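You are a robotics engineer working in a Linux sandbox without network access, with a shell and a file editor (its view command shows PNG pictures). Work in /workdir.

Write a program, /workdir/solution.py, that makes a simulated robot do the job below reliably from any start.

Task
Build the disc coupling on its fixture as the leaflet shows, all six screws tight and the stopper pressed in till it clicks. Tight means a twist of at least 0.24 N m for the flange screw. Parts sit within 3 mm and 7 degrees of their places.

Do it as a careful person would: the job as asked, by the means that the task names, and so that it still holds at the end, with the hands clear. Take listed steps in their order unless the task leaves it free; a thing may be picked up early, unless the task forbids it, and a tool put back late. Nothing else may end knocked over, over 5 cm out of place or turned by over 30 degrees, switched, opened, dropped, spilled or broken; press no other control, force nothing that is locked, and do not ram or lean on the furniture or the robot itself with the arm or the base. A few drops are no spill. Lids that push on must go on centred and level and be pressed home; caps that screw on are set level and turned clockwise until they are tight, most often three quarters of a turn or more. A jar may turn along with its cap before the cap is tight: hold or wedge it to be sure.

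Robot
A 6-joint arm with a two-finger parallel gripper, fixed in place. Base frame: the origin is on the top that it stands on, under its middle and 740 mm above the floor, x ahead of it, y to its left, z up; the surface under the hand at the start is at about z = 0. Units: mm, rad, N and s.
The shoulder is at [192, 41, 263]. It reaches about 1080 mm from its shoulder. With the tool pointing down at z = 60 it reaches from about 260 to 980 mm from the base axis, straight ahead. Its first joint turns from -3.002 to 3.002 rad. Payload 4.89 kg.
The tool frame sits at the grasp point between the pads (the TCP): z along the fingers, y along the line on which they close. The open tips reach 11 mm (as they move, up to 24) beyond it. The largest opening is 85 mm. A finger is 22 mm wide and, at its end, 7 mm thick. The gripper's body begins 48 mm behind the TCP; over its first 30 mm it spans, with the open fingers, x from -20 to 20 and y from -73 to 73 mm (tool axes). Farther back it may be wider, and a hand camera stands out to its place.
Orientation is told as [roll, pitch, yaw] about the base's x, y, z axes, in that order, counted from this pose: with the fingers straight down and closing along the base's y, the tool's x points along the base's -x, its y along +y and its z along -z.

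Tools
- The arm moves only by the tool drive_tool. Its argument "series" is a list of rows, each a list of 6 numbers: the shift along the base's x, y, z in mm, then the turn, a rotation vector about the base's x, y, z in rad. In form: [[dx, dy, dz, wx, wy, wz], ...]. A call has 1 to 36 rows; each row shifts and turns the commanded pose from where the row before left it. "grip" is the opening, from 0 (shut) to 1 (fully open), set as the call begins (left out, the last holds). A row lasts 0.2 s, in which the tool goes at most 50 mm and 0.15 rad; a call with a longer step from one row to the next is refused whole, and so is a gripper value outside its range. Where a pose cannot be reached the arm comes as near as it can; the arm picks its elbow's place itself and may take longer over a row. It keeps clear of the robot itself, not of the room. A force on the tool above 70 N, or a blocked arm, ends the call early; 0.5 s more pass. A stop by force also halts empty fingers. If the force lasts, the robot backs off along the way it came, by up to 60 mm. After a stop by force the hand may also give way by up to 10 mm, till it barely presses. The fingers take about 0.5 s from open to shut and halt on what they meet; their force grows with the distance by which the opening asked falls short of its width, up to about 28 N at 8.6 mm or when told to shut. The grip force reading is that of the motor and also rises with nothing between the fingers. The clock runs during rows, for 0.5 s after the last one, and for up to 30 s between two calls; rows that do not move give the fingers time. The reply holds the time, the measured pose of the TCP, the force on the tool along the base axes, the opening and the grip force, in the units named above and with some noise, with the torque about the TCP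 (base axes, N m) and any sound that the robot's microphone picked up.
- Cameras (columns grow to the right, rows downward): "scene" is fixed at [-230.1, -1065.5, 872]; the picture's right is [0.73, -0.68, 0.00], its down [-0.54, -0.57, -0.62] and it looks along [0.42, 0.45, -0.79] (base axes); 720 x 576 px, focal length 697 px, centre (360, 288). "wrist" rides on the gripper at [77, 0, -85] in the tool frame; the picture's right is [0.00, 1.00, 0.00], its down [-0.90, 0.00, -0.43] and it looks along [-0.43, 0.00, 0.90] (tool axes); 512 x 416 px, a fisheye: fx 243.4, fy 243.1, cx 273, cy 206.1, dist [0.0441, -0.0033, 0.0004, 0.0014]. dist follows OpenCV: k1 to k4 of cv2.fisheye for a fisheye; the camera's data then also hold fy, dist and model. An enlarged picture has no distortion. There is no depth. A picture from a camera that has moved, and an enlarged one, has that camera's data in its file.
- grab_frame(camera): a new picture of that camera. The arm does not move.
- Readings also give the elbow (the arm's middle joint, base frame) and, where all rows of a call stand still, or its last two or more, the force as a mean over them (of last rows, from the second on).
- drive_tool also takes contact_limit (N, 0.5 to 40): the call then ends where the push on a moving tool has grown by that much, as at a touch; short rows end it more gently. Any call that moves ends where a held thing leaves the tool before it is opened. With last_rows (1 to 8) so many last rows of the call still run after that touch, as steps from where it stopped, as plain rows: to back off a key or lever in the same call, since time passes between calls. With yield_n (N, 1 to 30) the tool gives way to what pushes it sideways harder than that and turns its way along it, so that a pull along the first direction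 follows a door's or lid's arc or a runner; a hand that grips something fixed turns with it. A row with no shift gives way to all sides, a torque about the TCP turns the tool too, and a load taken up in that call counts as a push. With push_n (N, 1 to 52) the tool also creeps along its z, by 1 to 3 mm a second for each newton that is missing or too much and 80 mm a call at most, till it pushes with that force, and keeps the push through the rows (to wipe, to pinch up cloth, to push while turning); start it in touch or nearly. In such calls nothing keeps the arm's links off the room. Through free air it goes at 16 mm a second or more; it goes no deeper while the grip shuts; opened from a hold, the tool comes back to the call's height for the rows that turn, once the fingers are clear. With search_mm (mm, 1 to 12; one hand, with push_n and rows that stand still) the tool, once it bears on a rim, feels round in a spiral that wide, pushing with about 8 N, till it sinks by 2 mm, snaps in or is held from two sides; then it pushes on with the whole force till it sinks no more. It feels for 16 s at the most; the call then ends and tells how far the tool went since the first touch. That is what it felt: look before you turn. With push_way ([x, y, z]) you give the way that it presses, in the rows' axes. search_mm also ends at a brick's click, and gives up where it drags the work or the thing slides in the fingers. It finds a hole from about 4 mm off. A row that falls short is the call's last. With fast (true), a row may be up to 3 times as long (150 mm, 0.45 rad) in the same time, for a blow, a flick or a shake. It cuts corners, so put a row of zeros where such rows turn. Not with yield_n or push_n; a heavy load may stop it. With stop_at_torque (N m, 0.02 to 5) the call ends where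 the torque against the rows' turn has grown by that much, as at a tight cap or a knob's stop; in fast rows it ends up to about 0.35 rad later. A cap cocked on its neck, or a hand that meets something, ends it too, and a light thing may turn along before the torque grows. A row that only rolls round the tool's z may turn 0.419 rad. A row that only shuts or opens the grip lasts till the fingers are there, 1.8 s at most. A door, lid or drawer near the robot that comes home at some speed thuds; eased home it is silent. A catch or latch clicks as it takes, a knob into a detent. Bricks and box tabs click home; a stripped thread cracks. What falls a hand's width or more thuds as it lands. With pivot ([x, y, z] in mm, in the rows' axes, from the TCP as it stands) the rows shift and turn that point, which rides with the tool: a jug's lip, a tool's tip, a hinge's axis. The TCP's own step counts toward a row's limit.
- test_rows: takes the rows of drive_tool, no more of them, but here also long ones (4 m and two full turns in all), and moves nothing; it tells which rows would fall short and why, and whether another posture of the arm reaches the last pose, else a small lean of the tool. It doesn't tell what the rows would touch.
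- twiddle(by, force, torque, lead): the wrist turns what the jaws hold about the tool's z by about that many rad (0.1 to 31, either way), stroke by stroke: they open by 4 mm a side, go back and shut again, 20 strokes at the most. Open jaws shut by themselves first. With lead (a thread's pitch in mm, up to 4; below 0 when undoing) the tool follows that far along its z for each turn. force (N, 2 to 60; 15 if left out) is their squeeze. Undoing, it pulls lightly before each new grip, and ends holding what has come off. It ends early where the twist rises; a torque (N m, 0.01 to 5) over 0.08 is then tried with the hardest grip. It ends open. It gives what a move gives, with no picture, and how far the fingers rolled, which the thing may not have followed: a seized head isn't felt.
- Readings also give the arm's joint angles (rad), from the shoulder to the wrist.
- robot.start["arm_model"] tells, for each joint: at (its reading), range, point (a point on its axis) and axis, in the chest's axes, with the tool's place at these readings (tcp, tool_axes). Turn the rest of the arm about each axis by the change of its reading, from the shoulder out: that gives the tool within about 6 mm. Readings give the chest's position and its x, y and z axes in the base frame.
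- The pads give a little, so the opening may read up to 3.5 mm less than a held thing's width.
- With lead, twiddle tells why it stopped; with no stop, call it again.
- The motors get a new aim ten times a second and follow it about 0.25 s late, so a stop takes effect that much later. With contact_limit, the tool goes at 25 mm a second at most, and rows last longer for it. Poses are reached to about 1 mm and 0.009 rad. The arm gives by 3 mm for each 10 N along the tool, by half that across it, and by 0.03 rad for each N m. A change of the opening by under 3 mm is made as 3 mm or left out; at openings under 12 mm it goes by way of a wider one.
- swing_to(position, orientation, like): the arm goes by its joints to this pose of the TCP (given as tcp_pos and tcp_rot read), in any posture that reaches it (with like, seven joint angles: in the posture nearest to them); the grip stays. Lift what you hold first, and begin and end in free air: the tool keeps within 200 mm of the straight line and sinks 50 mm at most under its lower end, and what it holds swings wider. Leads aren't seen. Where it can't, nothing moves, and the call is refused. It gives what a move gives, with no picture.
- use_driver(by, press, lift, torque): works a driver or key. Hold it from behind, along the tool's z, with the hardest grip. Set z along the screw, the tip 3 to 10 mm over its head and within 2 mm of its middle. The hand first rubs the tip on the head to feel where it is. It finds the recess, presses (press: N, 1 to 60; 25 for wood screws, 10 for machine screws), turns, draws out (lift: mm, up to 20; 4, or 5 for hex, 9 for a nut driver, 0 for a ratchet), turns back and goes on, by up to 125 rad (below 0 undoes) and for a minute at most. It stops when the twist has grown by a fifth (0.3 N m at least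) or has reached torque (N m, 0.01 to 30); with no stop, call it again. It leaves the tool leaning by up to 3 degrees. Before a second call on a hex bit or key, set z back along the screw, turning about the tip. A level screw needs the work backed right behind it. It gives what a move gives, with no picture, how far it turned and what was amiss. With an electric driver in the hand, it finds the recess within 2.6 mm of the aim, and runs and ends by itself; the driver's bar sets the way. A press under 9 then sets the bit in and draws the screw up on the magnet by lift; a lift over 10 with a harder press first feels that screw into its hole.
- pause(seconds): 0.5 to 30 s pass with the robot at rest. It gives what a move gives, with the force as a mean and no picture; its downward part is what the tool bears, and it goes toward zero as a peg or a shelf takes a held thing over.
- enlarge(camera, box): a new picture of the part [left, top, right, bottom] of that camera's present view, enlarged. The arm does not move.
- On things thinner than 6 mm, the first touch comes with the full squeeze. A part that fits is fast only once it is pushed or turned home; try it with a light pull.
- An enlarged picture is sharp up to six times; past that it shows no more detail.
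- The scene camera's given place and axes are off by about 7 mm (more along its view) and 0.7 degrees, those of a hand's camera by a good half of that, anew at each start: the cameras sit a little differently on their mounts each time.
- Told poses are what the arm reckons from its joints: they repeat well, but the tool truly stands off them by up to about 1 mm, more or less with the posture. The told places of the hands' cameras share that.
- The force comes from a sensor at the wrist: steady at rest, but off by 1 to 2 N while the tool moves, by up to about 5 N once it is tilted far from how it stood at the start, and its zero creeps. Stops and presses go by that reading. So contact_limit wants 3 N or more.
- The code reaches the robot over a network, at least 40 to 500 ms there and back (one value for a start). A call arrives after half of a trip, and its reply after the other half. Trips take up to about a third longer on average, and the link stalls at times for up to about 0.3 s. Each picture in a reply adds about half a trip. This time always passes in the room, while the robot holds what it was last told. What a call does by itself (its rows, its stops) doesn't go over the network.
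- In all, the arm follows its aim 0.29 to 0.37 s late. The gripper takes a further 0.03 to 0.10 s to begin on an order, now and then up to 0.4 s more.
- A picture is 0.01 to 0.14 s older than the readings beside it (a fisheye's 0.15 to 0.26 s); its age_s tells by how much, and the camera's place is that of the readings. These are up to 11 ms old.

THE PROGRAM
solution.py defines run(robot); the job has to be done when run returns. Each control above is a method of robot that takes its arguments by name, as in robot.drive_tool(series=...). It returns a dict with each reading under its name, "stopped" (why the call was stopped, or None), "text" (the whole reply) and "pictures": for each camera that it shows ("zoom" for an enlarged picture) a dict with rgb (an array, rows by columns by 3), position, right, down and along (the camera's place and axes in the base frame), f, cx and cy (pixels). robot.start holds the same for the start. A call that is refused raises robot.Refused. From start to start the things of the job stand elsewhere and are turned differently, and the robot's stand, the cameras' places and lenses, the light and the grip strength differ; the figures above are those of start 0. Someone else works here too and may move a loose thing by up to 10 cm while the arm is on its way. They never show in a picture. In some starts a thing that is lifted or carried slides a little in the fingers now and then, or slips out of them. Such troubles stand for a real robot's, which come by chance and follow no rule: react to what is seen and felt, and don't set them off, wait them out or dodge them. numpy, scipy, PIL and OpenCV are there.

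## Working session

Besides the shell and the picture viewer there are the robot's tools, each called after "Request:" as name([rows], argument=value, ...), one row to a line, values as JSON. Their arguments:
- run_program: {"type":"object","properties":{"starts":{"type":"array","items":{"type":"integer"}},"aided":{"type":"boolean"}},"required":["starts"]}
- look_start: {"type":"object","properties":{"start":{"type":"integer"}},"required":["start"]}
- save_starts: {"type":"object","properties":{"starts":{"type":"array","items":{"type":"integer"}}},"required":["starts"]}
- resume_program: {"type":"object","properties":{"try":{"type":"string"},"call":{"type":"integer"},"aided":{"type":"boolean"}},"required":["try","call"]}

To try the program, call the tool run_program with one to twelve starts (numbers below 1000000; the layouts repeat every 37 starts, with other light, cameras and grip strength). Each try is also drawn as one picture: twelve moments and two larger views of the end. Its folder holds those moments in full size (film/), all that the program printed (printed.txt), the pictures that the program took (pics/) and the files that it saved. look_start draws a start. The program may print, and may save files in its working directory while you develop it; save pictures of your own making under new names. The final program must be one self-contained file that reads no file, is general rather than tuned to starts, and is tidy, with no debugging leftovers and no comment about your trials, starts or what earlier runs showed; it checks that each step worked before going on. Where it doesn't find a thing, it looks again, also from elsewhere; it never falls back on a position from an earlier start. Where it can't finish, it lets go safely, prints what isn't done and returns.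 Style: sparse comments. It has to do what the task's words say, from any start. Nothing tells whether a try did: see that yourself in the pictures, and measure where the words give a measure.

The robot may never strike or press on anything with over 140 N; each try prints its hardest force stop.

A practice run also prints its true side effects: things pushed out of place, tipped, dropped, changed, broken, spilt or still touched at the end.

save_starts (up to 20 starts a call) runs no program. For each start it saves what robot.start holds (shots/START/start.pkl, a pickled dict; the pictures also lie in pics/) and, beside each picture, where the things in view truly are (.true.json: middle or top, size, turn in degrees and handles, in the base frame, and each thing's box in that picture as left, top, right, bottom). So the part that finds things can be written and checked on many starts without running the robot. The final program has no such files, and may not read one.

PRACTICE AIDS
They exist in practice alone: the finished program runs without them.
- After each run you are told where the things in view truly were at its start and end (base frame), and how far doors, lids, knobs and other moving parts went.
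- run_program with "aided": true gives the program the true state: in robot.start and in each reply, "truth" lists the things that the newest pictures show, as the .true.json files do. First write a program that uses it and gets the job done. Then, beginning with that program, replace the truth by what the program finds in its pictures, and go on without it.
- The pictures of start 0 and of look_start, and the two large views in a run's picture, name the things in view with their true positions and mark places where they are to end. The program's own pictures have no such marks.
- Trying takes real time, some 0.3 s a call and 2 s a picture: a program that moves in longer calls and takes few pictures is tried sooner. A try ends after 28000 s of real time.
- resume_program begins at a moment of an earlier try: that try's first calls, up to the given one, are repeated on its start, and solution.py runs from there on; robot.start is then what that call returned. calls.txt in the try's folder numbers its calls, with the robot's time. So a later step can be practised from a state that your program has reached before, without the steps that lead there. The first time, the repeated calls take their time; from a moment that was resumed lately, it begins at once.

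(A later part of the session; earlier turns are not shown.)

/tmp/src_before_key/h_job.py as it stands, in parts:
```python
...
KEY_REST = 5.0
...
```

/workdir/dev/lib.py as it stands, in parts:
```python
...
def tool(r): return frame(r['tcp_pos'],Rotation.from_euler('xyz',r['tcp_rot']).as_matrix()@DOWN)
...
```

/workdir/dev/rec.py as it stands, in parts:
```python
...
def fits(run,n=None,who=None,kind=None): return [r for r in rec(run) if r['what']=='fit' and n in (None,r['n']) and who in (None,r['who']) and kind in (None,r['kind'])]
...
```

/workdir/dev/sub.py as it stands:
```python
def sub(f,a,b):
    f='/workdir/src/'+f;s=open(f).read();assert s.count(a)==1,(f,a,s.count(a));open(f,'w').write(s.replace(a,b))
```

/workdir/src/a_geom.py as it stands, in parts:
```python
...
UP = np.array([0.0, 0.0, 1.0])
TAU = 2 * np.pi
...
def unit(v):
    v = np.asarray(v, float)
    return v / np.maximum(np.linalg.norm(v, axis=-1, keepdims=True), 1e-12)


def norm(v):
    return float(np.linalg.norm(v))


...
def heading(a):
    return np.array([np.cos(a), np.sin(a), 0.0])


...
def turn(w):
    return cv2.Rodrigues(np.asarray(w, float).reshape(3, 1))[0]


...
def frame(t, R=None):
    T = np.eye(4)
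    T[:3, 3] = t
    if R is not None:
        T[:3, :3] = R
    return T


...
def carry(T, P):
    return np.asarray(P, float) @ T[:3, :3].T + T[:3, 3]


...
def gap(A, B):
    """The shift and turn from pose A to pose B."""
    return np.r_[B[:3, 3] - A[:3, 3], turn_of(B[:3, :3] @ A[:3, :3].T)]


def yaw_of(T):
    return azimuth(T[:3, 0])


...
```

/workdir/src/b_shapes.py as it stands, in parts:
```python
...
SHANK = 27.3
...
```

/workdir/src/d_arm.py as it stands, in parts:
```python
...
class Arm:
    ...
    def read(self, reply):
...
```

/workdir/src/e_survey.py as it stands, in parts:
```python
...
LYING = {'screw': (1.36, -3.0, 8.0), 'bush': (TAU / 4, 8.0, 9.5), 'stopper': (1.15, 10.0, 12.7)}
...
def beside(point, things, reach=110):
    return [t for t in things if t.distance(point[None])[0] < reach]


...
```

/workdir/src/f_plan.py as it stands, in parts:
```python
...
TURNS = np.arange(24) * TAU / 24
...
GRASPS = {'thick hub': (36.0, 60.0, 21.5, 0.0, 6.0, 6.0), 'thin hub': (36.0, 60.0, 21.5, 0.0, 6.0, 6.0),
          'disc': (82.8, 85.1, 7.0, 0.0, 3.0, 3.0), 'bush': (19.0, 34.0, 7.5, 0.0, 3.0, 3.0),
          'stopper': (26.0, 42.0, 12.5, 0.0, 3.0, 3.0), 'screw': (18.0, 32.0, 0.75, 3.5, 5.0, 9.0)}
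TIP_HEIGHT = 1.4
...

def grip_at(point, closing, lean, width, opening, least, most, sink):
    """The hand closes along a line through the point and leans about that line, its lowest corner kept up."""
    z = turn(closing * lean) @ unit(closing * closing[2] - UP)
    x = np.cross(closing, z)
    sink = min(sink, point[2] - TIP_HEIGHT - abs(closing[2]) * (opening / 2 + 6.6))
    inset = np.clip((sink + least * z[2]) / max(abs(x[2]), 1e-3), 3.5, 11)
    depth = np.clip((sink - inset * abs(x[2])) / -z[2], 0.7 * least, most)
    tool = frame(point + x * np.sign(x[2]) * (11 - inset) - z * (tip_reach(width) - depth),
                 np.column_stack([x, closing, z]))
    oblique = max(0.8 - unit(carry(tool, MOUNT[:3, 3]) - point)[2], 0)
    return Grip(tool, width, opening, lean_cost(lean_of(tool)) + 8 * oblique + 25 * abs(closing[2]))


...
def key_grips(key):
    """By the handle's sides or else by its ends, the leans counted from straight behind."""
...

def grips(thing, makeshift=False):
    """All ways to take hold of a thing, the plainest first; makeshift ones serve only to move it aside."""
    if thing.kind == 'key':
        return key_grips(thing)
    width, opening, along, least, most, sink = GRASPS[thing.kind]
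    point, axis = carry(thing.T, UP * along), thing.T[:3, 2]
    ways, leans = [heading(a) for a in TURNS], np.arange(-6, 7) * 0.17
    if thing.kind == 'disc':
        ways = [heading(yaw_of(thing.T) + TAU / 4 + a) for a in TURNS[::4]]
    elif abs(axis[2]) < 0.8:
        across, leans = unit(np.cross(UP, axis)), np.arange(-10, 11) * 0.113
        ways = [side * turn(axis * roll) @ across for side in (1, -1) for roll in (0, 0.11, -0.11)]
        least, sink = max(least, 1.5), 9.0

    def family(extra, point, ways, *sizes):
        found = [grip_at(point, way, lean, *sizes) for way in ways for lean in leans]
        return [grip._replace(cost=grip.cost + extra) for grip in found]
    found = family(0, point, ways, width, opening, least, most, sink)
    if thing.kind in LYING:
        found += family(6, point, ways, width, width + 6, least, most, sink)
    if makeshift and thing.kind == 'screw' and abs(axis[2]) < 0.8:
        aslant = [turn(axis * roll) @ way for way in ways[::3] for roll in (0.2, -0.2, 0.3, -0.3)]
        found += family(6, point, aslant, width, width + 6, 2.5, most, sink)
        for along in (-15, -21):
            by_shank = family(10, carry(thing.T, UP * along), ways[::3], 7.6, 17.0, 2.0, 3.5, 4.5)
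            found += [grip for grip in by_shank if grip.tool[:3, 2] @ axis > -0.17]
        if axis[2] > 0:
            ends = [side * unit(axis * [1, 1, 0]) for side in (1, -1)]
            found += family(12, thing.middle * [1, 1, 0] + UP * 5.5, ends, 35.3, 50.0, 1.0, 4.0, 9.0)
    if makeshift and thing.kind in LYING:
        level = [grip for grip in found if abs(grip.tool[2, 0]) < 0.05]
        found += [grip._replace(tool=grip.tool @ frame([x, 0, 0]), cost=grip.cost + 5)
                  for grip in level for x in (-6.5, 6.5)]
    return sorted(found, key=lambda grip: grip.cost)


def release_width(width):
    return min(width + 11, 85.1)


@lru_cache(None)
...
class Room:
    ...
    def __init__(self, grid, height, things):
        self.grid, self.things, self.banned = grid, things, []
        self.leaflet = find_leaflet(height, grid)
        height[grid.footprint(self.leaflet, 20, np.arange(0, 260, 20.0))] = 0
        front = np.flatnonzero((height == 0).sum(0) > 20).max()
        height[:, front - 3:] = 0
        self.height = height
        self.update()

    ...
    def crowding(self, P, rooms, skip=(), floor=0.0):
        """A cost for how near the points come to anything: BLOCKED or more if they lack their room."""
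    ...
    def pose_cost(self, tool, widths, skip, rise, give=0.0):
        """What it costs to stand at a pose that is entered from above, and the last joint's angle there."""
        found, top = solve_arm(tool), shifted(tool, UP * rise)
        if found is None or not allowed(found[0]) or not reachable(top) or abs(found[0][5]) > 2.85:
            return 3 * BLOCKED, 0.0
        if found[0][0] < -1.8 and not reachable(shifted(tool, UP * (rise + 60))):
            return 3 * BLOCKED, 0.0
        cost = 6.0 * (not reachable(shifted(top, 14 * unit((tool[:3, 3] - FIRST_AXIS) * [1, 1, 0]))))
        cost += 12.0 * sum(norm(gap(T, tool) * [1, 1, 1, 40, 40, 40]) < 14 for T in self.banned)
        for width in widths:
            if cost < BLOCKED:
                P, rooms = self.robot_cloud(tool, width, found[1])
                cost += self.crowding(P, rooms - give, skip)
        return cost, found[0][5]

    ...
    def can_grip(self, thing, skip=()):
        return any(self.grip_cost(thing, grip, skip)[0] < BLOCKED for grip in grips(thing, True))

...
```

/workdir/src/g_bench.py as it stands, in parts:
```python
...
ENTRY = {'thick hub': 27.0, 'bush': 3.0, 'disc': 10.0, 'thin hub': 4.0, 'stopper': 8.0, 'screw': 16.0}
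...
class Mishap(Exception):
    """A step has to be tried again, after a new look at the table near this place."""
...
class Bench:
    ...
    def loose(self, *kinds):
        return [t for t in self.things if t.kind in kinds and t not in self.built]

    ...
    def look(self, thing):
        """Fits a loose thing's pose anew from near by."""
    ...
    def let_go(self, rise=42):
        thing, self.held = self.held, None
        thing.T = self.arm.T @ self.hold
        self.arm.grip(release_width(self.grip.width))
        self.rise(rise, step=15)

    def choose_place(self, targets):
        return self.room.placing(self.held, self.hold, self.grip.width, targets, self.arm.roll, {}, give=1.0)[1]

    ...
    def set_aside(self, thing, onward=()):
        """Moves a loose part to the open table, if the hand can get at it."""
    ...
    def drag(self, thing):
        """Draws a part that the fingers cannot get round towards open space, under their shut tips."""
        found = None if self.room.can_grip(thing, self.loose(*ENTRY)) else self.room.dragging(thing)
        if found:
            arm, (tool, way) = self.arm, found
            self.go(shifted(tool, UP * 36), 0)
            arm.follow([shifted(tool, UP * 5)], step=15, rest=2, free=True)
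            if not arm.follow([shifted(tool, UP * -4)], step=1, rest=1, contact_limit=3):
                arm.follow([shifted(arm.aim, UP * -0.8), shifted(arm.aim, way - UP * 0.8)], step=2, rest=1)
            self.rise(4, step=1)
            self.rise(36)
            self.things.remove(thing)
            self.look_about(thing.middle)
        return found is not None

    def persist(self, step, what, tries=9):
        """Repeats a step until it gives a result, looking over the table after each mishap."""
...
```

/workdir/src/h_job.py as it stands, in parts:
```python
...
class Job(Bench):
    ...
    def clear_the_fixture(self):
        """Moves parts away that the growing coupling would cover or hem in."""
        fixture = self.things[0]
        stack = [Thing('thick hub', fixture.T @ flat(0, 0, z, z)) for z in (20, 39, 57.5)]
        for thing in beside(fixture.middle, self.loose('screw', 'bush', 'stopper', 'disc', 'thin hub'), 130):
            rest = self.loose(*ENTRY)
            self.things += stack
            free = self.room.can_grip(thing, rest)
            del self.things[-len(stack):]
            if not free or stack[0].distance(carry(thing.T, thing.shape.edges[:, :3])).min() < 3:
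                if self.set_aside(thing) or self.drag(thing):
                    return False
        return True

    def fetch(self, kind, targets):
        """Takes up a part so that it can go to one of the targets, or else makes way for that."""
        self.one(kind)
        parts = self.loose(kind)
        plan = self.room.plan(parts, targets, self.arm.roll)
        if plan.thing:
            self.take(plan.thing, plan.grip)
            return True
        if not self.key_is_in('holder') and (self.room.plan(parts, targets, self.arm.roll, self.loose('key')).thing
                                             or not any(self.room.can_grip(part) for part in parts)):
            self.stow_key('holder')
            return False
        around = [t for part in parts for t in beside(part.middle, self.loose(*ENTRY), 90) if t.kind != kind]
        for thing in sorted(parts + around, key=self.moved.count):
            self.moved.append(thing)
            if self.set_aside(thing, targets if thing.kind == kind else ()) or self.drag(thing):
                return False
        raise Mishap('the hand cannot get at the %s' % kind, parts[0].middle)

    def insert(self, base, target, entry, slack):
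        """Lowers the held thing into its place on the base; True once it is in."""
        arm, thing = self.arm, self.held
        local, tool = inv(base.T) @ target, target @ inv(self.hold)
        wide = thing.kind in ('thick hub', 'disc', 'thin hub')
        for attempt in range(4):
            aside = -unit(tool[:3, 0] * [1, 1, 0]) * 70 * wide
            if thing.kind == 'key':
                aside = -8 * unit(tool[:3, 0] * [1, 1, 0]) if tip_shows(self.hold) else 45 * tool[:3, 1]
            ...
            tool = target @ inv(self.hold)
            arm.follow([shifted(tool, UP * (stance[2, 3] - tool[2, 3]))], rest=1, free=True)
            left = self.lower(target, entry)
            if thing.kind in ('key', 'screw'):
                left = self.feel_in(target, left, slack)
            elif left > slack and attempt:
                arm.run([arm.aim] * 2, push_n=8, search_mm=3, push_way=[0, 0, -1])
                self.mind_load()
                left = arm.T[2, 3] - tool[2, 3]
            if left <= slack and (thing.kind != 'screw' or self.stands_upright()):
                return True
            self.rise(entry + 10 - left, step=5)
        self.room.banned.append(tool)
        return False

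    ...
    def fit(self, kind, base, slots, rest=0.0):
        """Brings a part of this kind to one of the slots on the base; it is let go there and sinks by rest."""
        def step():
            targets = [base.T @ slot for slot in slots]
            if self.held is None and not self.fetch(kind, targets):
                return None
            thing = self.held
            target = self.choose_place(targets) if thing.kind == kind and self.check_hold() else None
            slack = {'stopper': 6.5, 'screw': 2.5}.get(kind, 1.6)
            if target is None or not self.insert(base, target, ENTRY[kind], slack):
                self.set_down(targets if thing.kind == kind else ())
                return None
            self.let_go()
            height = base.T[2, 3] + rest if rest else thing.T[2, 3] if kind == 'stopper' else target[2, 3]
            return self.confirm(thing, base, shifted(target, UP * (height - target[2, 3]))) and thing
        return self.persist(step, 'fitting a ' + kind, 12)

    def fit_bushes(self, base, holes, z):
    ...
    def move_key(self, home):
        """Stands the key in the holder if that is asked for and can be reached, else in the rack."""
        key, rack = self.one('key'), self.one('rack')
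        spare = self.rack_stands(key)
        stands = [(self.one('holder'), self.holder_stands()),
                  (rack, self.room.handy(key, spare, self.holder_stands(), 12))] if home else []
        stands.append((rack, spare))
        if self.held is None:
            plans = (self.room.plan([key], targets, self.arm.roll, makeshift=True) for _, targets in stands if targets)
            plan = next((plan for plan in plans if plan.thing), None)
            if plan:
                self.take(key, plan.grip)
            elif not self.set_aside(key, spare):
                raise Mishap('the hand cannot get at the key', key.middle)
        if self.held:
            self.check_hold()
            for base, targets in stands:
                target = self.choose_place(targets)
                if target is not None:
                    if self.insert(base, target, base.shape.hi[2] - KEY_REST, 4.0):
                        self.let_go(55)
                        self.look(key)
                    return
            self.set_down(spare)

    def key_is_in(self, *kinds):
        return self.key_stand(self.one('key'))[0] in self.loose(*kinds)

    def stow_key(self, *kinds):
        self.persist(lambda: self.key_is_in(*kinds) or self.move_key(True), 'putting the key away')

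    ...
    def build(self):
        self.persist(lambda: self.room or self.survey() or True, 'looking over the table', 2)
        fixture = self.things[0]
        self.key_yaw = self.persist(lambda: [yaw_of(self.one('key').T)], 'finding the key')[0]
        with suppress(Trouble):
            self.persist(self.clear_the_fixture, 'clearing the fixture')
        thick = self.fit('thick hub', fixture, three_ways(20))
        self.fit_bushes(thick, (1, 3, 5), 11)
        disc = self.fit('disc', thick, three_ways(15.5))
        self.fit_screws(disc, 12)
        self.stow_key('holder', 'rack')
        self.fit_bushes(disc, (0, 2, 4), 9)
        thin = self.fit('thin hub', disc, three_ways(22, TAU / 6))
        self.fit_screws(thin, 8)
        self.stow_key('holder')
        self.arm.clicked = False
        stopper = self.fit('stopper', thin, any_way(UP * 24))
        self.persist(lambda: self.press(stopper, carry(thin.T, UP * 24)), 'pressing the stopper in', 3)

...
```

```bash
cd /workdir/dev; python3 - <<'E'
from sub import sub
sub('f_plan.py','''def grip_at(point, closing, lean, width, opening, least, most, sink):''','''def grip_at(point, closing, lean, width, opening, least, most, sink, floor=0.0):''')
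sub('f_plan.py','''    sink = min(sink, point[2] - TIP_HEIGHT - abs''','''    sink = min(sink, point[2] - floor * (floor > 3) - TIP_HEIGHT - abs''')
s=open('/workdir/src/f_plan.py').read()
a=s.index("def grips(thing");b=s.index("def release_width")
s=s[:a]+'''def grips(thing, makeshift=False):
    """All ways to take hold of a thing, the plainest first; makeshift ones serve only to move it aside."""
    if thing.kind == 'key':
        return key_grips(thing)
    width, opening, along, least, most, sink = GRASPS[thing.kind]
    point, axis = carry(thing.T, UP * along), thing.T[:3, 2]
    ways, leans, floor = [heading(a) for a in TURNS], np.arange(-6, 7) * 0.17, 0.0
    on_side = thing.kind in LYING and abs(axis[2]) < 0.8
    if thing.kind == 'disc':
        ways = [heading(yaw_of(thing.T) + TAU / 4 + a) for a in TURNS[::4]]
    elif on_side:
        across, leans = unit(np.cross(UP, axis)), np.arange(-10, 11) * 0.113
        ways = [side * turn(axis * roll) @ across for side in (1, -1) for roll in (0, 0.11, -0.11)]
        least, sink, floor = max(least, 1.5), 9.0, point[2] - width / 2

    def family(extra, point, ways, *sizes, leans=leans):
        found = [grip_at(point, way, lean, *sizes) for way in ways for lean in leans]
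        return [grip._replace(cost=grip.cost + extra) for grip in found]
    found = family(0, point, ways, width, opening, least, most, sink, floor)
    if thing.kind in LYING:
        found += family(6, point, ways, width, width + 6, least, most, sink, floor)
    if makeshift and thing.kind in LYING and not on_side:
        between = [heading(a + TAU / 48) for a in TURNS]
        found += family(4, point, ways + between, width, width + 9, least, most, sink, leans=(0.6, 0.76, 0.93, 1.1))
    if makeshift and thing.kind == 'screw' and on_side:
        aslant = [turn(axis * roll) @ way for way in ways[::3] for roll in (0.2, -0.2, 0.3, -0.3)]
        found += family(6, point, aslant, width, width + 6, 2.5, most, sink, floor)
        floor = min(floor, carry(thing.T, -UP * SHANK)[2] - 3)
        for along in (-15, -21):
            by_shank = family(10, carry(thing.T, UP * along), ways[::3], 7.6, 17.0, 2.0, 3.5, 4.5, floor)
            found += [grip for grip in by_shank if grip.tool[:3, 2] @ axis > -0.17]
        if 0 < axis[2] < 0.35:
            ends = [side * unit(axis * [1, 1, 0]) for side in (1, -1)]
            found += family(12, thing.middle - UP, ends, 35.3, 50.0, 1.0, 4.0, 9.0, floor)
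    if makeshift and thing.kind in LYING:
        level = [grip for grip in found if abs(grip.tool[2, 0]) < 0.05]
        found += [grip._replace(tool=grip.tool @ frame([x, 0, 0]), cost=grip.cost + 5)
                  for grip in level for x in (-6.5, 6.5)]
    return sorted(found, key=lambda grip: grip.cost)


'''+s[b:]
open('/workdir/src/f_plan.py','w').write(s)
sub('f_plan.py','''        self.grid, self.things, self.banned = grid, things, []
''','''        self.grid, self.things, self.banned, self.daring = grid, things, [], 0.0
''')
sub('f_plan.py','''self.crowding(P, rooms - give, skip)''','''self.crowding(P, rooms - give - self.daring, skip)''')
s=open('/workdir/src/h_job.py').read()
a=s.index("        if not self.key_is_in('holder') and (");b=s.index("    def insert(")
s=s[:a]+'''        keys = self.loose('key')
        if not any(map(self.room.can_grip, parts)) and any(self.room.can_grip(part, keys) for part in parts):
            self.stow_key('rack' if self.key_is_in('holder') else 'holder')
            return False
        around = [t for part in parts for t in beside(part.middle, self.loose(*ENTRY), 90) if t.kind != kind]
        for thing in sorted(parts + around, key=self.moved.count):
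            self.moved.append(thing)
            if self.set_aside(thing, targets if thing.kind == kind else ()) or self.drag(thing):
                return False
        self.room.daring = min(self.room.daring + 0.8, 2.4)
        raise Mishap('the hand cannot get at the %s' % kind, parts[0].middle)

'''+s[b:]
open('/workdir/src/h_job.py','w').write(s)
sub('g_bench.py',"self.room.can_grip(thing, self.loose(*ENTRY)) else","self.room.can_grip(thing, self.loose('key', *ENTRY)) else")
sub('h_job.py',"self.key_is_in(*kinds) or self.move_key(True)","self.key_is_in(*kinds) or self.move_key('holder' in kinds)")
sub('h_job.py','''            for base, targets in stands:
                target = self.choose_place(targets)
                if target is not None:
                    if self.insert(base, target, base.shape.hi[2] - KEY_REST, 4.0):
                        self.let_go(55)
                        self.look(key)
                    return
''','''            for base, targets in (stand for stand in stands for _ in range(2)):
                target = self.choose_place(targets)
                if target is not None and self.insert(base, target, base.shape.hi[2] - KEY_REST, 4.0):
                    self.let_go(55)
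                    return self.look(key)
''')
sub('h_job.py','''            elif not self.set_aside(key, spare):
''','''            elif not self.set_aside(key, spare):
                self.room.daring = min(self.room.daring + 0.8, 2.4)
''')
sub('h_job.py',"            rest = self.loose(*ENTRY)\n","            rest = self.loose('key', *ENTRY)\n")
sub('h_job.py','''        with suppress(Trouble):
            self.persist(self.clear_the_fixture, 'clearing the fixture')
''','')
sub('h_job.py','''        return self.persist(step, 'fitting a ' + kind, 12)
''','''        self.room.daring = 0.0
        if kind not in LYING:
            with suppress(Trouble):
                self.persist(self.clear_the_fixture, 'clearing the fixture', 6)
        return self.persist(step, 'fitting a ' + kind, 14)
''')
sub('h_job.py',"slack = {'stopper': 6.5, 'screw': 2.5}.get(kind, 1.6)","slack = {'thick hub': 12.5, 'stopper': 6.5, 'screw': 2.5}.get(kind, 1.6)")
sub('h_job.py','''                left = arm.T[2, 3] - tool[2, 3]
            if left <= slack''','''                left = arm.T[2, 3] - tool[2, 3] - 0.8
            if left <= slack''')
E
cat > t48.py <<'E'
from rec import *
import collections
D=collections.defaultdict(list)
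for d in sorted(glob.glob('/workdir/runs/02[14]_*')+glob.glob('/workdir/runs/02[5-9]_*')+glob.glob('/workdir/runs/0[3-9]*')):
    for f in fits(d.split('/')[-1],who='refit'):
        if abs(f['loose'][0]-1.5)<1e-6: g=gap(f['T0'],f['T']);D[f['kind']].append((f['score'],norm(g[:2]),g[2],norm(g[3:5]),g[5]))
for k,v in D.items(): v=np.array(v);print(k,len(v),'\n min',v.min(0),'\n p5',np.percentile(v,5,axis=0),'\n p95',np.percentile(v,95,axis=0),'\n max',v.max(0))
E
python3 t48.py
```

```text
thick hub 12 
 min [ 0.795  0.079  0.155  0.004 -0.018] 
 p5 [ 0.809  0.135  0.25   0.004 -0.013] 
 p95 [0.933 0.605 0.899 0.01  0.007] 
 max [0.938 0.745 0.99  0.011 0.008]
bush 71 
 min [ 0.705  0.079 -1.318  0.002 -0.   ] 
 p5 [ 0.752  0.164 -0.361  0.009 -0.   ] 
 p95 [0.903 0.602 0.923 0.026 0.   ] 
 max [0.914 0.791 1.07  0.028 0.   ]
disc 12 
 min [ 0.839  0.264 -0.096  0.    -0.007] 
 p5 [ 0.842  0.269  0.012  0.    -0.005] 
 p95 [0.901 1.09  0.617 0.005 0.018] 
 max [0.908 1.27  0.648 0.006 0.036]
screw 65 
 min [ 0.518  0.067 -1.07   0.001 -0.   ] 
 p5 [ 0.601  0.153 -0.92   0.002 -0.   ] 
 p95 [0.849 1.153 0.056 0.042 0.   ] 
 max [0.878 1.363 0.5   0.057 0.   ]
thin hub 11 
 min [ 0.838  0.238  0.415  0.006 -0.01 ] 
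 p5 [ 0.845  0.26   0.443  0.006 -0.006] 
 p95 [0.949 0.914 0.995 0.013 0.022] 
 max [0.961 0.936 1.055 0.013 0.027]
stopper 6 
 min [ 0.858  0.185  0.051  0.005 -0.   ] 
 p5 [ 0.859  0.209  0.062  0.006 -0.   ] 
 p95 [0.906 0.632 1.158 0.017 0.   ] 
 max [0.907 0.634 1.202 0.018 0.   ]
```

```bash
cd /workdir; ls; wc -l src/*; cat src/a_geom.py src/b_shapes.py
```

```text
__pycache__
dev
pics
runs
shots
solution.py
src
start0
v
   252 src/a_geom.py
   249 src/b_shapes.py
   224 src/c_vision.py
   140 src/d_arm.py
   308 src/e_survey.py
   303 src/f_plan.py
   386 src/g_bench.py
   393 src/h_job.py
  2255 total
from collections import namedtuple
from contextlib import suppress
from functools import cached_property, lru_cache

import cv2
import numpy as np
from scipy import ndimage
from scipy.spatial.transform import Rotation

UP = np.array([0.0, 0.0, 1.0])
TAU = 2 * np.pi
UNSEEN, MAT, GREY, DARK, WARM, BLUE, RED = range(7)


# ---------------------------------------------------------------- geometry

def unit(v):
    v = np.asarray(v, float)
    return v / np.maximum(np.linalg.norm(v, axis=-1, keepdims=True), 1e-12)


def norm(v):
    return float(np.linalg.norm(v))


def wrap(a, period=TAU):
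    return (a + period / 2) % period - period / 2


def heading(a):
    return np.array([np.cos(a), np.sin(a), 0.0])


def azimuth(v):
    return float(np.arctan2(v[1], v[0]))


def angle(a, b):
    return float(np.arccos(np.clip(unit(a) @ unit(b), -1, 1)))


def turn(w):
    return cv2.Rodrigues(np.asarray(w, float).reshape(3, 1))[0]


def turn_of(R):
    return Rotation.from_matrix(R).as_rotvec()


def swing(a, b):
    """The shortest rotation that takes direction a to direction b."""
    axis = np.cross(a, b)
    if norm(axis) < 1e-9:
        axis = np.cross(a, [0.6, 0.8, 0.0])
    return turn(unit(axis) * angle(a, b))


def frame(t, R=None):
    T = np.eye(4)
    T[:3, 3] = t
    if R is not None:
        T[:3, :3] = R
    return T


def flat(x, y, z=0.0, yaw=0.0):
    return frame([x, y, z], turn(UP * yaw))


def inv(T):
    return frame(-T[:3, :3].T @ T[:3, 3], T[:3, :3].T)


def carry(T, P):
    return np.asarray(P, float) @ T[:3, :3].T + T[:3, 3]


def shifted(T, d):
    return frame(T[:3, 3] + d, T[:3, :3])


def nudged(T, d):
    return frame(T[:3, 3] + d[:3], turn(d[3:]) @ T[:3, :3])


def gap(A, B):
    """The shift and turn from pose A to pose B."""
    return np.r_[B[:3, 3] - A[:3, 3], turn_of(B[:3, :3] @ A[:3, :3].T)]


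def yaw_of(T):
    return azimuth(T[:3, 0])


def tilt_of(T):
    return angle(T[:3, 2], UP)


# ---------------------------------------------------------------- shapes

def ring(r, z, n=16):
    return np.array([r * heading(k * TAU / n) + z * UP for k in range(n)])


def circle(r, c=(0.0, 0.0)):
    return lambda x, y: np.hypot(x - c[0], y - c[1]) - r


def rectangle(hx, hy, c=(0.0, 0.0)):
    def dist(x, y):
        a, b = np.abs(x - c[0]) - hx, np.abs(y - c[1]) - hy
        return np.hypot(np.maximum(a, 0), np.maximum(b, 0)) + np.minimum(np.maximum(a, b), 0)
    return dist


def pierced(outer, holes):
    return lambda x, y: np.maximum(outer(x, y), -np.min([h(x, y) for h in holes], axis=0))


def box_corners(lo, hi):
    return np.stack(np.meshgrid(*zip(lo, hi)), -1).reshape(-1, 3)


def silhouette(centres, r, eye, step):
    """The outline of the hull of some balls: points, their directions and their weights."""
    along = unit(centres.mean(0) - eye)
    out = ring(1, 0, 48) @ swing(UP, along).T
    a, b = out @ (centres - eye).T, (centres - eye) @ along
    spread = np.arctan2(a, b) + np.arcsin(np.minimum(r / np.hypot(a, b), 1))
    widest = spread.max(1, keepdims=True)
    P = centres[spread.argmax(1)] + r * (out * np.cos(widest) - along * np.sin(widest))
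    sides = np.roll(P, -1, 0) - P
    ends = np.cumsum(np.linalg.norm(sides, axis=1))
    s = np.arange(step / 2, ends[-1], step)
    k = np.searchsorted(ends, s)
    return (P + sides)[k] - unit(sides[k]) * (ends[k] - s)[:, None], unit(sides[k]), np.ones(len(s))


class Shape:
    """Prisms for contact and hiding, and the edges that show in a picture."""

    def __init__(self, step=1.5):
        self.step = step
        self.prisms, self.walls, self.cushions = [], [], []
        self.edges = np.zeros((0, 11))

    def mark(self, points, colour):
        self.marks, self.colour = points, colour

    def prism(self, outline, z0, z1, half, c=(0.0, 0.0)):
        lo = np.array([c[0] - half[0], c[1] - half[1], z0])
        hi = np.array([c[0] + half[0], c[1] + half[1], z1])
        self.prisms.append((outline, lo, hi))

    def rod(self, r, z0, z1, c=(0.0, 0.0), bore=0.0):
        outline = pierced(circle(r, c), [circle(bore, c)]) if bore else circle(r, c)
        self.prism(outline, z0, z1, (r, r), c)

    def edge(self, P, side, face, fillet=0.0, weight=1.0):
        """Points where two faces meet; a fillet below 0 marks a border of colour."""
        P = np.atleast_2d(P)
        columns = [P] + [np.broadcast_to(v, P.shape) for v in (side, face)]
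        self.edges = np.vstack([self.edges, np.column_stack(columns + [[fillet] * len(P), [weight] * len(P)])])

    def line(self, a, b, side, face, fillet=0.0, weight=1.0):
        n = max(3, int(norm(np.subtract(a, b)) / self.step))
        self.edge(np.linspace(a, b, 2 * n + 1)[1::2], side, face, fillet, weight)

    def rim(self, r, z, c=(0.0, 0.0), face=1, fillet=0.0, weight=1.0, arc=(0.0, TAU)):
        """A round edge; r below 0 is the rim of a hole."""
        n = max(4, int((arc[1] - arc[0]) * max(abs(r) / self.step, 5)))
        a = np.linspace(*arc, 2 * n + 1)[1::2]
        out = np.column_stack([np.cos(a), np.sin(a), 0 * a])
        self.edge(out * abs(r) + [c[0], c[1], z], out * np.sign(r), face * UP, fillet, weight)

    def wall(self, r, z0, z1, c=(0.0, 0.0)):
        self.walls.append((r, np.linspace(z0, z1, max(3, int((z1 - z0) / self.step))), c))

    def block(self, hx, hy, z0, z1, fillet=0.0, c=(0.0, 0.0)):
        self.prism(rectangle(hx, hy, c), z0, z1, (hx, hy), c)
        for k in range(4):
            out, along = heading(k * TAU / 4), heading((k + 1) * TAU / 4)
            mid = out * [hx, hy, 0] + [c[0], c[1], 0]
            half = along * [hx, hy, 0]
            short = half - along * (fillet + 0.5)
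            self.line(mid - short + UP * z1, mid + short + UP * z1, out, UP, fillet)
            self.line(mid - short + UP * z0, mid + short + UP * z0, out, -UP, fillet, 1.0 if z0 else 0.3)
            self.line(mid + half + UP * (z0 + fillet), mid + half + UP * (z1 - fillet), out, along, fillet)

    def cushion(self, half, r, z):
        """A box round the z axis with all its edges rounded."""
        for k in range(3):
            h = np.array(half) - 0.45 * r * (np.arange(3) != k)
            self.prism(rectangle(*h[:2]), z - h[2], z + h[2], h[:2])
        self.cushions.append((box_corners(r - np.array(half), np.array(half) - r) + UP * z, r))

    def close(self):
        self.lo = np.min([p[1] for p in self.prisms], axis=0)
        self.hi = np.max([p[2] for p in self.prisms], axis=0)
        self.middle, self.radius = (self.lo + self.hi) / 2, norm(self.hi - self.lo) / 2
        return self

    def distance(self, P):
        best = np.full(P.shape[:-1], np.inf)
        for outline, lo, hi in self.prisms:
            a = outline(P[..., 0], P[..., 1])
            b = np.maximum(lo[2] - P[..., 2], P[..., 2] - hi[2])
            d = np.hypot(np.maximum(a, 0), np.maximum(b, 0)) + np.minimum(np.maximum(a, b), 0)
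            best = np.minimum(best, d)
        return best

    def hides(self, P, eye, grow):
        hidden = np.zeros(len(P), bool)
        ray = eye - P
        ray[np.abs(ray) < 1e-9] = 1e-9
        for outline, lo, hi in self.prisms:
            a, b = (lo - grow - P) / ray, (hi + grow - P) / ray
            t0 = np.maximum(np.minimum(a, b).max(1), 0)
            t1 = np.minimum(np.maximum(a, b).min(1), 1)
            k = np.flatnonzero((t1 > t0) & ~hidden)
            if len(k):
                t = t0[k, None] + (t1 - t0)[k, None] * np.linspace(0, 1, 14)
                Q = P[k, None] + t[..., None] * ray[k, None]
                hidden[k] = (outline(Q[..., 0], Q[..., 1]) < grow).any(1)
        return hidden

    def outline(self, eye):
        """Edge points, their directions and their weights as seen from eye."""
        P, side, face = self.edges[:, :3], self.edges[:, 3:6], self.edges[:, 6:9]
        fillet, weight = self.edges[:, 9], self.edges[:, 10]
        to_eye = unit(eye - P)
        s, f = (side * to_eye).sum(1), (face * to_eye).sum(1)
        crease = (s > 0) & (f > 0)
        bulge = np.where(crease[:, None], unit(side + face),
                         unit(side * np.abs(f)[:, None] + face * np.abs(s)[:, None]))
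        inset = np.maximum(fillet, 0)[:, None] * (bulge - side - face)
        weight = np.where(fillet < 0, weight * (f > 0.15),
                          weight * np.where(crease, 0.35, 1.0) * (np.maximum(s, f) > 0.03))
        P, way, weight = [P], [np.cross(side, face)], [weight]
        for r, zs, c in self.walls:
            d = eye[:2] - c
            for sign in (-1, 1):
                a = azimuth(d) + sign * np.arccos(min(r / max(norm(d), 1e-6), 1))
                P.append(heading(a) * r + [c[0], c[1], 0] + zs[:, None] * UP)
                way.append(np.tile(UP, (len(zs), 1)))
                weight.append(np.full(len(zs), min(1.0, max(0.0, 3 * (norm(d) - 2 * r) / norm(eye)))))
        P, way, weight = np.vstack(P), np.vstack(way), np.concatenate(weight)
        seen = weight > 0
        seen[seen] = ~self.hides(P[seen] + 0.8 * unit(eye - P[seen]), eye, -0.3)
        P[:len(inset)] += inset
        found = [(P[seen], way[seen], weight[seen])] + [silhouette(*c, eye, self.step) for c in self.cushions]
        return [np.concatenate(part) for part in zip(*found)]


# ---------------------------------------------------------------- the kit

BOLT_CIRCLE = 35.0
SHANK = 27.3
HEAD_TOP = 8.0
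KEY_GRIP = 98.6


def bolt(k):
    """Place of hole k of six; the even ones are in line with the fixture's pin."""
    return BOLT_CIRCLE * heading(k * TAU / 6)


def hub_shape(flange, tapped):
    """Notches at the even places, holes at the odd ones."""
    s, holes = Shape(1.5), []
    s.mark(ring(23, flange), GREY if tapped else BLUE)
    for k in range(3):
        a = k * TAU / 3
        out, across, c = heading(a), heading(a + TAU / 4), bolt(2 * k + 1)[:2]
        s.rim(-6.55, flange, c, fillet=0.3)
        if tapped:
            s.rim(-4.5, flange - 3.8, c, fillet=0.3, weight=0.5)
        else:
            s.rim(-6.6, 0, c, face=-1, weight=0.3)
        for z, face, weight in ((flange, 1, 1.0), (0, -1, 0.3)):
            s.rim(46, z, (0, 0), face, 0.5, weight, (a + 0.3, a + TAU / 3 - 0.3))
            s.rim(-10.05, z, out[:2] * 37, face, 0.5, weight, (a + TAU / 4, a + 3 * TAU / 4))
            for side in (-across, across):
                s.line(out * 37.5 + side * 10.1 + UP * z, out * 41.5 + side * 10.2 + UP * z,
                       -side, face * UP, 0.5, weight)
        holes += [circle(6.5, c), circle(10, out[:2] * 37), circle(10.3, out[:2] * 43)]
    s.prism(pierced(circle(46), holes), 0, flange, (46, 46))
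    s.rod(18, flange, 32, bore=11)
    s.rim(18.05, 32, fillet=1.3)
    s.rim(-11, 32, fillet=1.3)
    s.wall(18.05, flange + 1, 30.5)
    return s.close()


def disc_shape():
    """Brass nuts at the even places, plain holes at the odd ones."""
    s, holes, half = Shape(1.5), [circle(20.9)], 41.4
    s.mark(np.vstack([ring(7.6, 12.2) + bolt(k) for k in (0, 2, 4)]), WARM)
    for k in range(6):
        a = k * TAU / 6
        out, across, c = heading(a + TAU / 12), heading(a + TAU / 3), bolt(k)[:2]
        for z, face in ((12, 1), (8.5, -1)):
            s.line(out * half - across * 17 + UP * z, out * half + across * 17 + UP * z, out, face * UP, 0.3)
            s.rim(11.75, z, heading(a)[:2] * 34.2, face, 0.3, arc=(a - 0.5, a + 0.5))
            if k % 2:
                s.rim(-6.55, z, c, face, 0.3)
        if k % 2:
            holes.append(circle(6.5, c))
        else:
            s.rim(8.95, 12.2, c, fillet=-1)
            s.rim(-6.4, 12.2, c, fillet=0.3)
            s.rod(9, 0, 12, c)
            s.wall(9, 1, 7.5, c)
    s.rim(-20.9, 12, fillet=0.3)
    s.rim(-20.9, 8.5, face=-1, fillet=0.3)

    def hexagon(x, y):
        across_flats = np.maximum(np.abs(y), np.abs(x) * 0.866 + np.abs(y) * 0.5)
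        return np.maximum(across_flats - half, np.hypot(x, y) - 46)
    s.prism(pierced(hexagon, holes), 8.5, 12, (46, 46))
    return s.close()


def bush_shape():
    s = Shape(0.8)
    s.mark(ring(7.8, 13), GREY)
    s.rod(9.5, 3, 13)
    s.rod(6.15, 0, 16, bore=4)
    s.wall(9.53, 3.5, 12.5)
    for face, shoulder, end in ((1, 13, 16), (-1, 3, 0)):
        s.rim(9.53, shoulder, face=face, fillet=0.4)
        s.rim(6.15, end, face=face, fillet=0.8, weight=0.7)
        s.rim(-4.0, end, face=face, fillet=0.5)
    return s.close()


def stopper_shape():
    s = Shape(0.8)
    s.mark(np.vstack([ring(3, 18), ring(10, 18)]), WARM)
    s.rod(13, 8, 18)
    s.rod(9.9, 0, 8)
    s.rim(13, 18, fillet=1.5)
    s.rim(13, 8, face=-1, fillet=0.4)
    s.rim(9.9, 0, face=-1, fillet=1.5)
    s.wall(13, 8.5, 16)
    s.wall(9.9, 2, 8)
    return s.close()


def screw_shape():
    """The origin is under the flange, z towards the head."""
    s = Shape(0.8)
    s.mark(np.vstack([ring(6.5, 4), ring(3.8, -8), ring(3.8, -22), ring(5.2, HEAD_TOP)]), DARK)
    s.rod(6.5, 1.5, HEAD_TOP)
    s.rod(9, 0, 1.5)
    s.rod(3.8, 1.3 - SHANK, 0)
    s.rod(2.7, -SHANK, 0)
    s.rim(6.47, HEAD_TOP, fillet=0.5, weight=0.7)
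    s.rim(-3.3, HEAD_TOP, weight=0.3)
    s.rim(9.0, 1.5, fillet=0.3, weight=0.7)
    s.rim(9.0, 0, face=-1, fillet=0.3)
    s.rim(2.7, -SHANK, face=-1, fillet=0.3, weight=2.0)
    s.wall(6.47, 2, HEAD_TOP - 1)
    s.wall(3.7, 2 - SHANK, -0.5)
    return s.close()


def fixture_shape():
    """The origin is under the mandrel, x towards the brass pin."""
    s = Shape(2.0)
    s.mark(ring(6.5, 34.2) + [38, 0, 0], WARM)
    s.block(51.9, 65.8, 0, 9, 1.0)
    s.rod(25, 9, 20)
    s.rim(24.95, 20, fillet=0.3)
    s.wall(24.95, 10, 19)
    for r, top, c in ((10.0, 47, (0.0, 0.0)), (9.3, 34, (38.0, 0.0))):
        s.rod(r, 9, top - 4, c)
        s.rod(r - 3, 9, top, c)
        s.wall(r, 21, top - 6, c)
        s.rim(r, top, c, fillet=8.0, weight=0.3)
    for c in ((41, 55), (41, -55), (-41, 55), (-41, -55)):
        s.rod(6, 9, 14, c)
        s.rim(5.3, 14, c, fillet=-1, weight=0.3)
    return s.close()


RACK_HOLES = [np.array([x, y, 23.3]) for x in (-24.0, 24.0) for y in (-48.0, 0.0, 48.0)]
HOLDER_HOLE = np.array([0.0, 0.0, 41.5])
KEY_REST = 5.0


def rack_shape():
    s = Shape(2.0)
    s.mark(ring(35, RACK_HOLES[0][2]), WARM)
    s.block(44, 68, 0, RACK_HOLES[0][2], 0.3)
    for hole in RACK_HOLES:
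        s.rim(-4.15, hole[2], hole[:2], fillet=0.3)
    return s.close()


def holder_shape():
    s = Shape(2.0)
    s.mark(ring(24, HOLDER_HOLE[2]), GREY)
    s.block(30, 30, 0, HOLDER_HOLE[2], 0.3)
    s.rim(-4.25, HOLDER_HOLE[2], fillet=0.3)
    return s.close()


def key_shape():
    """The origin is at the tip, x along the handle."""
    s = Shape(1.5)
    s.mark(ring(1, KEY_GRIP) * [33, 3, 1], RED)
    s.cushion((36.05, 7.9, 9.9), 5.15, KEY_GRIP)
    s.rod(2.95, 0, KEY_GRIP - 9)
    s.rod(5.0, 76.5, KEY_GRIP - 9)
    s.wall(2.95, 1, 75)
    s.rim(4.5, 76.5, face=-1, weight=0.5)
    corners = ring(3.4, 0, 6)
    for a, b in zip(corners, np.roll(corners, 1, 0)):
        s.line(a, b, unit(a + b), -UP, weight=3.0)
    return s.close()


SHAPES = {'thick hub': hub_shape(14, True), 'thin hub': hub_shape(8, False), 'disc': disc_shape(),
          'bush': bush_shape(), 'stopper': stopper_shape(), 'screw': screw_shape(),
          'fixture': fixture_shape(), 'rack': rack_shape(), 'holder': holder_shape(), 'key': key_shape()}


class Thing:
    def __init__(self, kind, T, shape=None):
        self.kind, self.T, self.shape = kind, T, shape or SHAPES[kind]

    @property
    def middle(self):
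        return carry(self.T, self.shape.middle)

    @property
    def corners(self):
        return carry(self.T, box_corners(self.shape.lo, self.shape.hi))

    def distance(self, P):
        return self.shape.distance(carry(inv(self.T), P))


# ---------------------------------------------------------------- the hand

MOUNT = frame([76.9, -0.1, -84.8], turn([-0.34895, -0.34957, 1.54337]))
PAD_END = 3.5


def tip_reach(width):
    """How far the finger tips stand beyond the TCP."""
    return PAD_END + np.interp(width, [0, 10, 21, 32, 42, 53, 64, 75, 85.1],
                               [20.4, 20.75, 20.6, 19.85, 18.7, 16.85, 14.4, 11.2, 7.5])


def finger_boxes(width, knuckle=22):
    """Boxes in the tool's frame, each with the room that it is to keep round it."""
    tip, half = tip_reach(width), width / 2
    boxes = [([-11, half, tip - 14], [11, half + 6.6, tip], 0.8),
             ([-11, half, tip - 37.5], [11, half + 6.6, tip - 14], 1.5),
             ([-8, half + 6, tip - 45], [8, half + 13.5, tip - 9], 1.5),
             ([-19.5, half, tip - 62], [19.5, half + 20, tip - 36], 3.0),
             ([-19.5, max(half - knuckle, 0), -85], [19.5, 45 + 0.66 * half, tip - 55], 5.0)]
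    mirrored = [([lo[0], -hi[1], lo[2]], [hi[0], -lo[1], hi[2]], room) for lo, hi, room in boxes]
    return boxes + mirrored + [([-20, -45, -95], [20, 45, -48], 5.0)]


@lru_cache(64)
def hand_shape(width):
    s = Shape()
    for lo, hi, _ in finger_boxes(width, 0)[:-1]:
        half, c = np.subtract(hi, lo)[:2] / 2, np.add(hi, lo)[:2] / 2
        s.prism(rectangle(*half, c), lo[2], hi[2], half, c)
    return s.close()


@lru_cache(64)
def hand_cloud(width):
    """Points on the hand and its cameras, and the room that each is to keep."""
    points, rooms = [np.arange(-205, -85, 20.0)[:, None] * UP], [np.full(6, 52.0)]
    cameras = [([36, -16, -125], [100, 16, -78], 7.0), ([-62, -16, -128], [-36, 16, -74], 7.0)]
    for lo, hi, room in finger_boxes(width) + cameras:
        lines = [np.linspace(a, b, 2 + int((b - a) / (2.2 + 2.2 * room))) for a, b in zip(lo, hi)]
        P = np.stack(np.meshgrid(*lines), -1).reshape(-1, 3)
        points.append(P[(np.isclose(P, lo) | np.isclose(P, hi)).any(1)])
        rooms.append(np.full(len(points[-1]), room))
    return np.vstack(points), np.concatenate(rooms)


def pad_shape(width):
    """The borders of the pads' pale sides."""
    s, end, out = Shape(1.0), tip_reach(width) - PAD_END, np.array([1.0, 0.0, 0.0])
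    for side in (-1, 1):
        inner, outer = side * (width / 2 + 1.6), side * (width / 2 + 6.6)
        for y in (inner, outer):
            s.line([11, y, end - 31], [11, y, end - 2], [0, 1, 0], out, -1)
        for z, weight in ((end - 34.1, 3.0), (end, 0.5)):
            s.line([11, inner + side, z], [11, outer - side, z], UP, out, -1, weight)
    s.prism(rectangle(1, 1), end - 34, end, (1, width / 2 + 7))
    return s.close()
```

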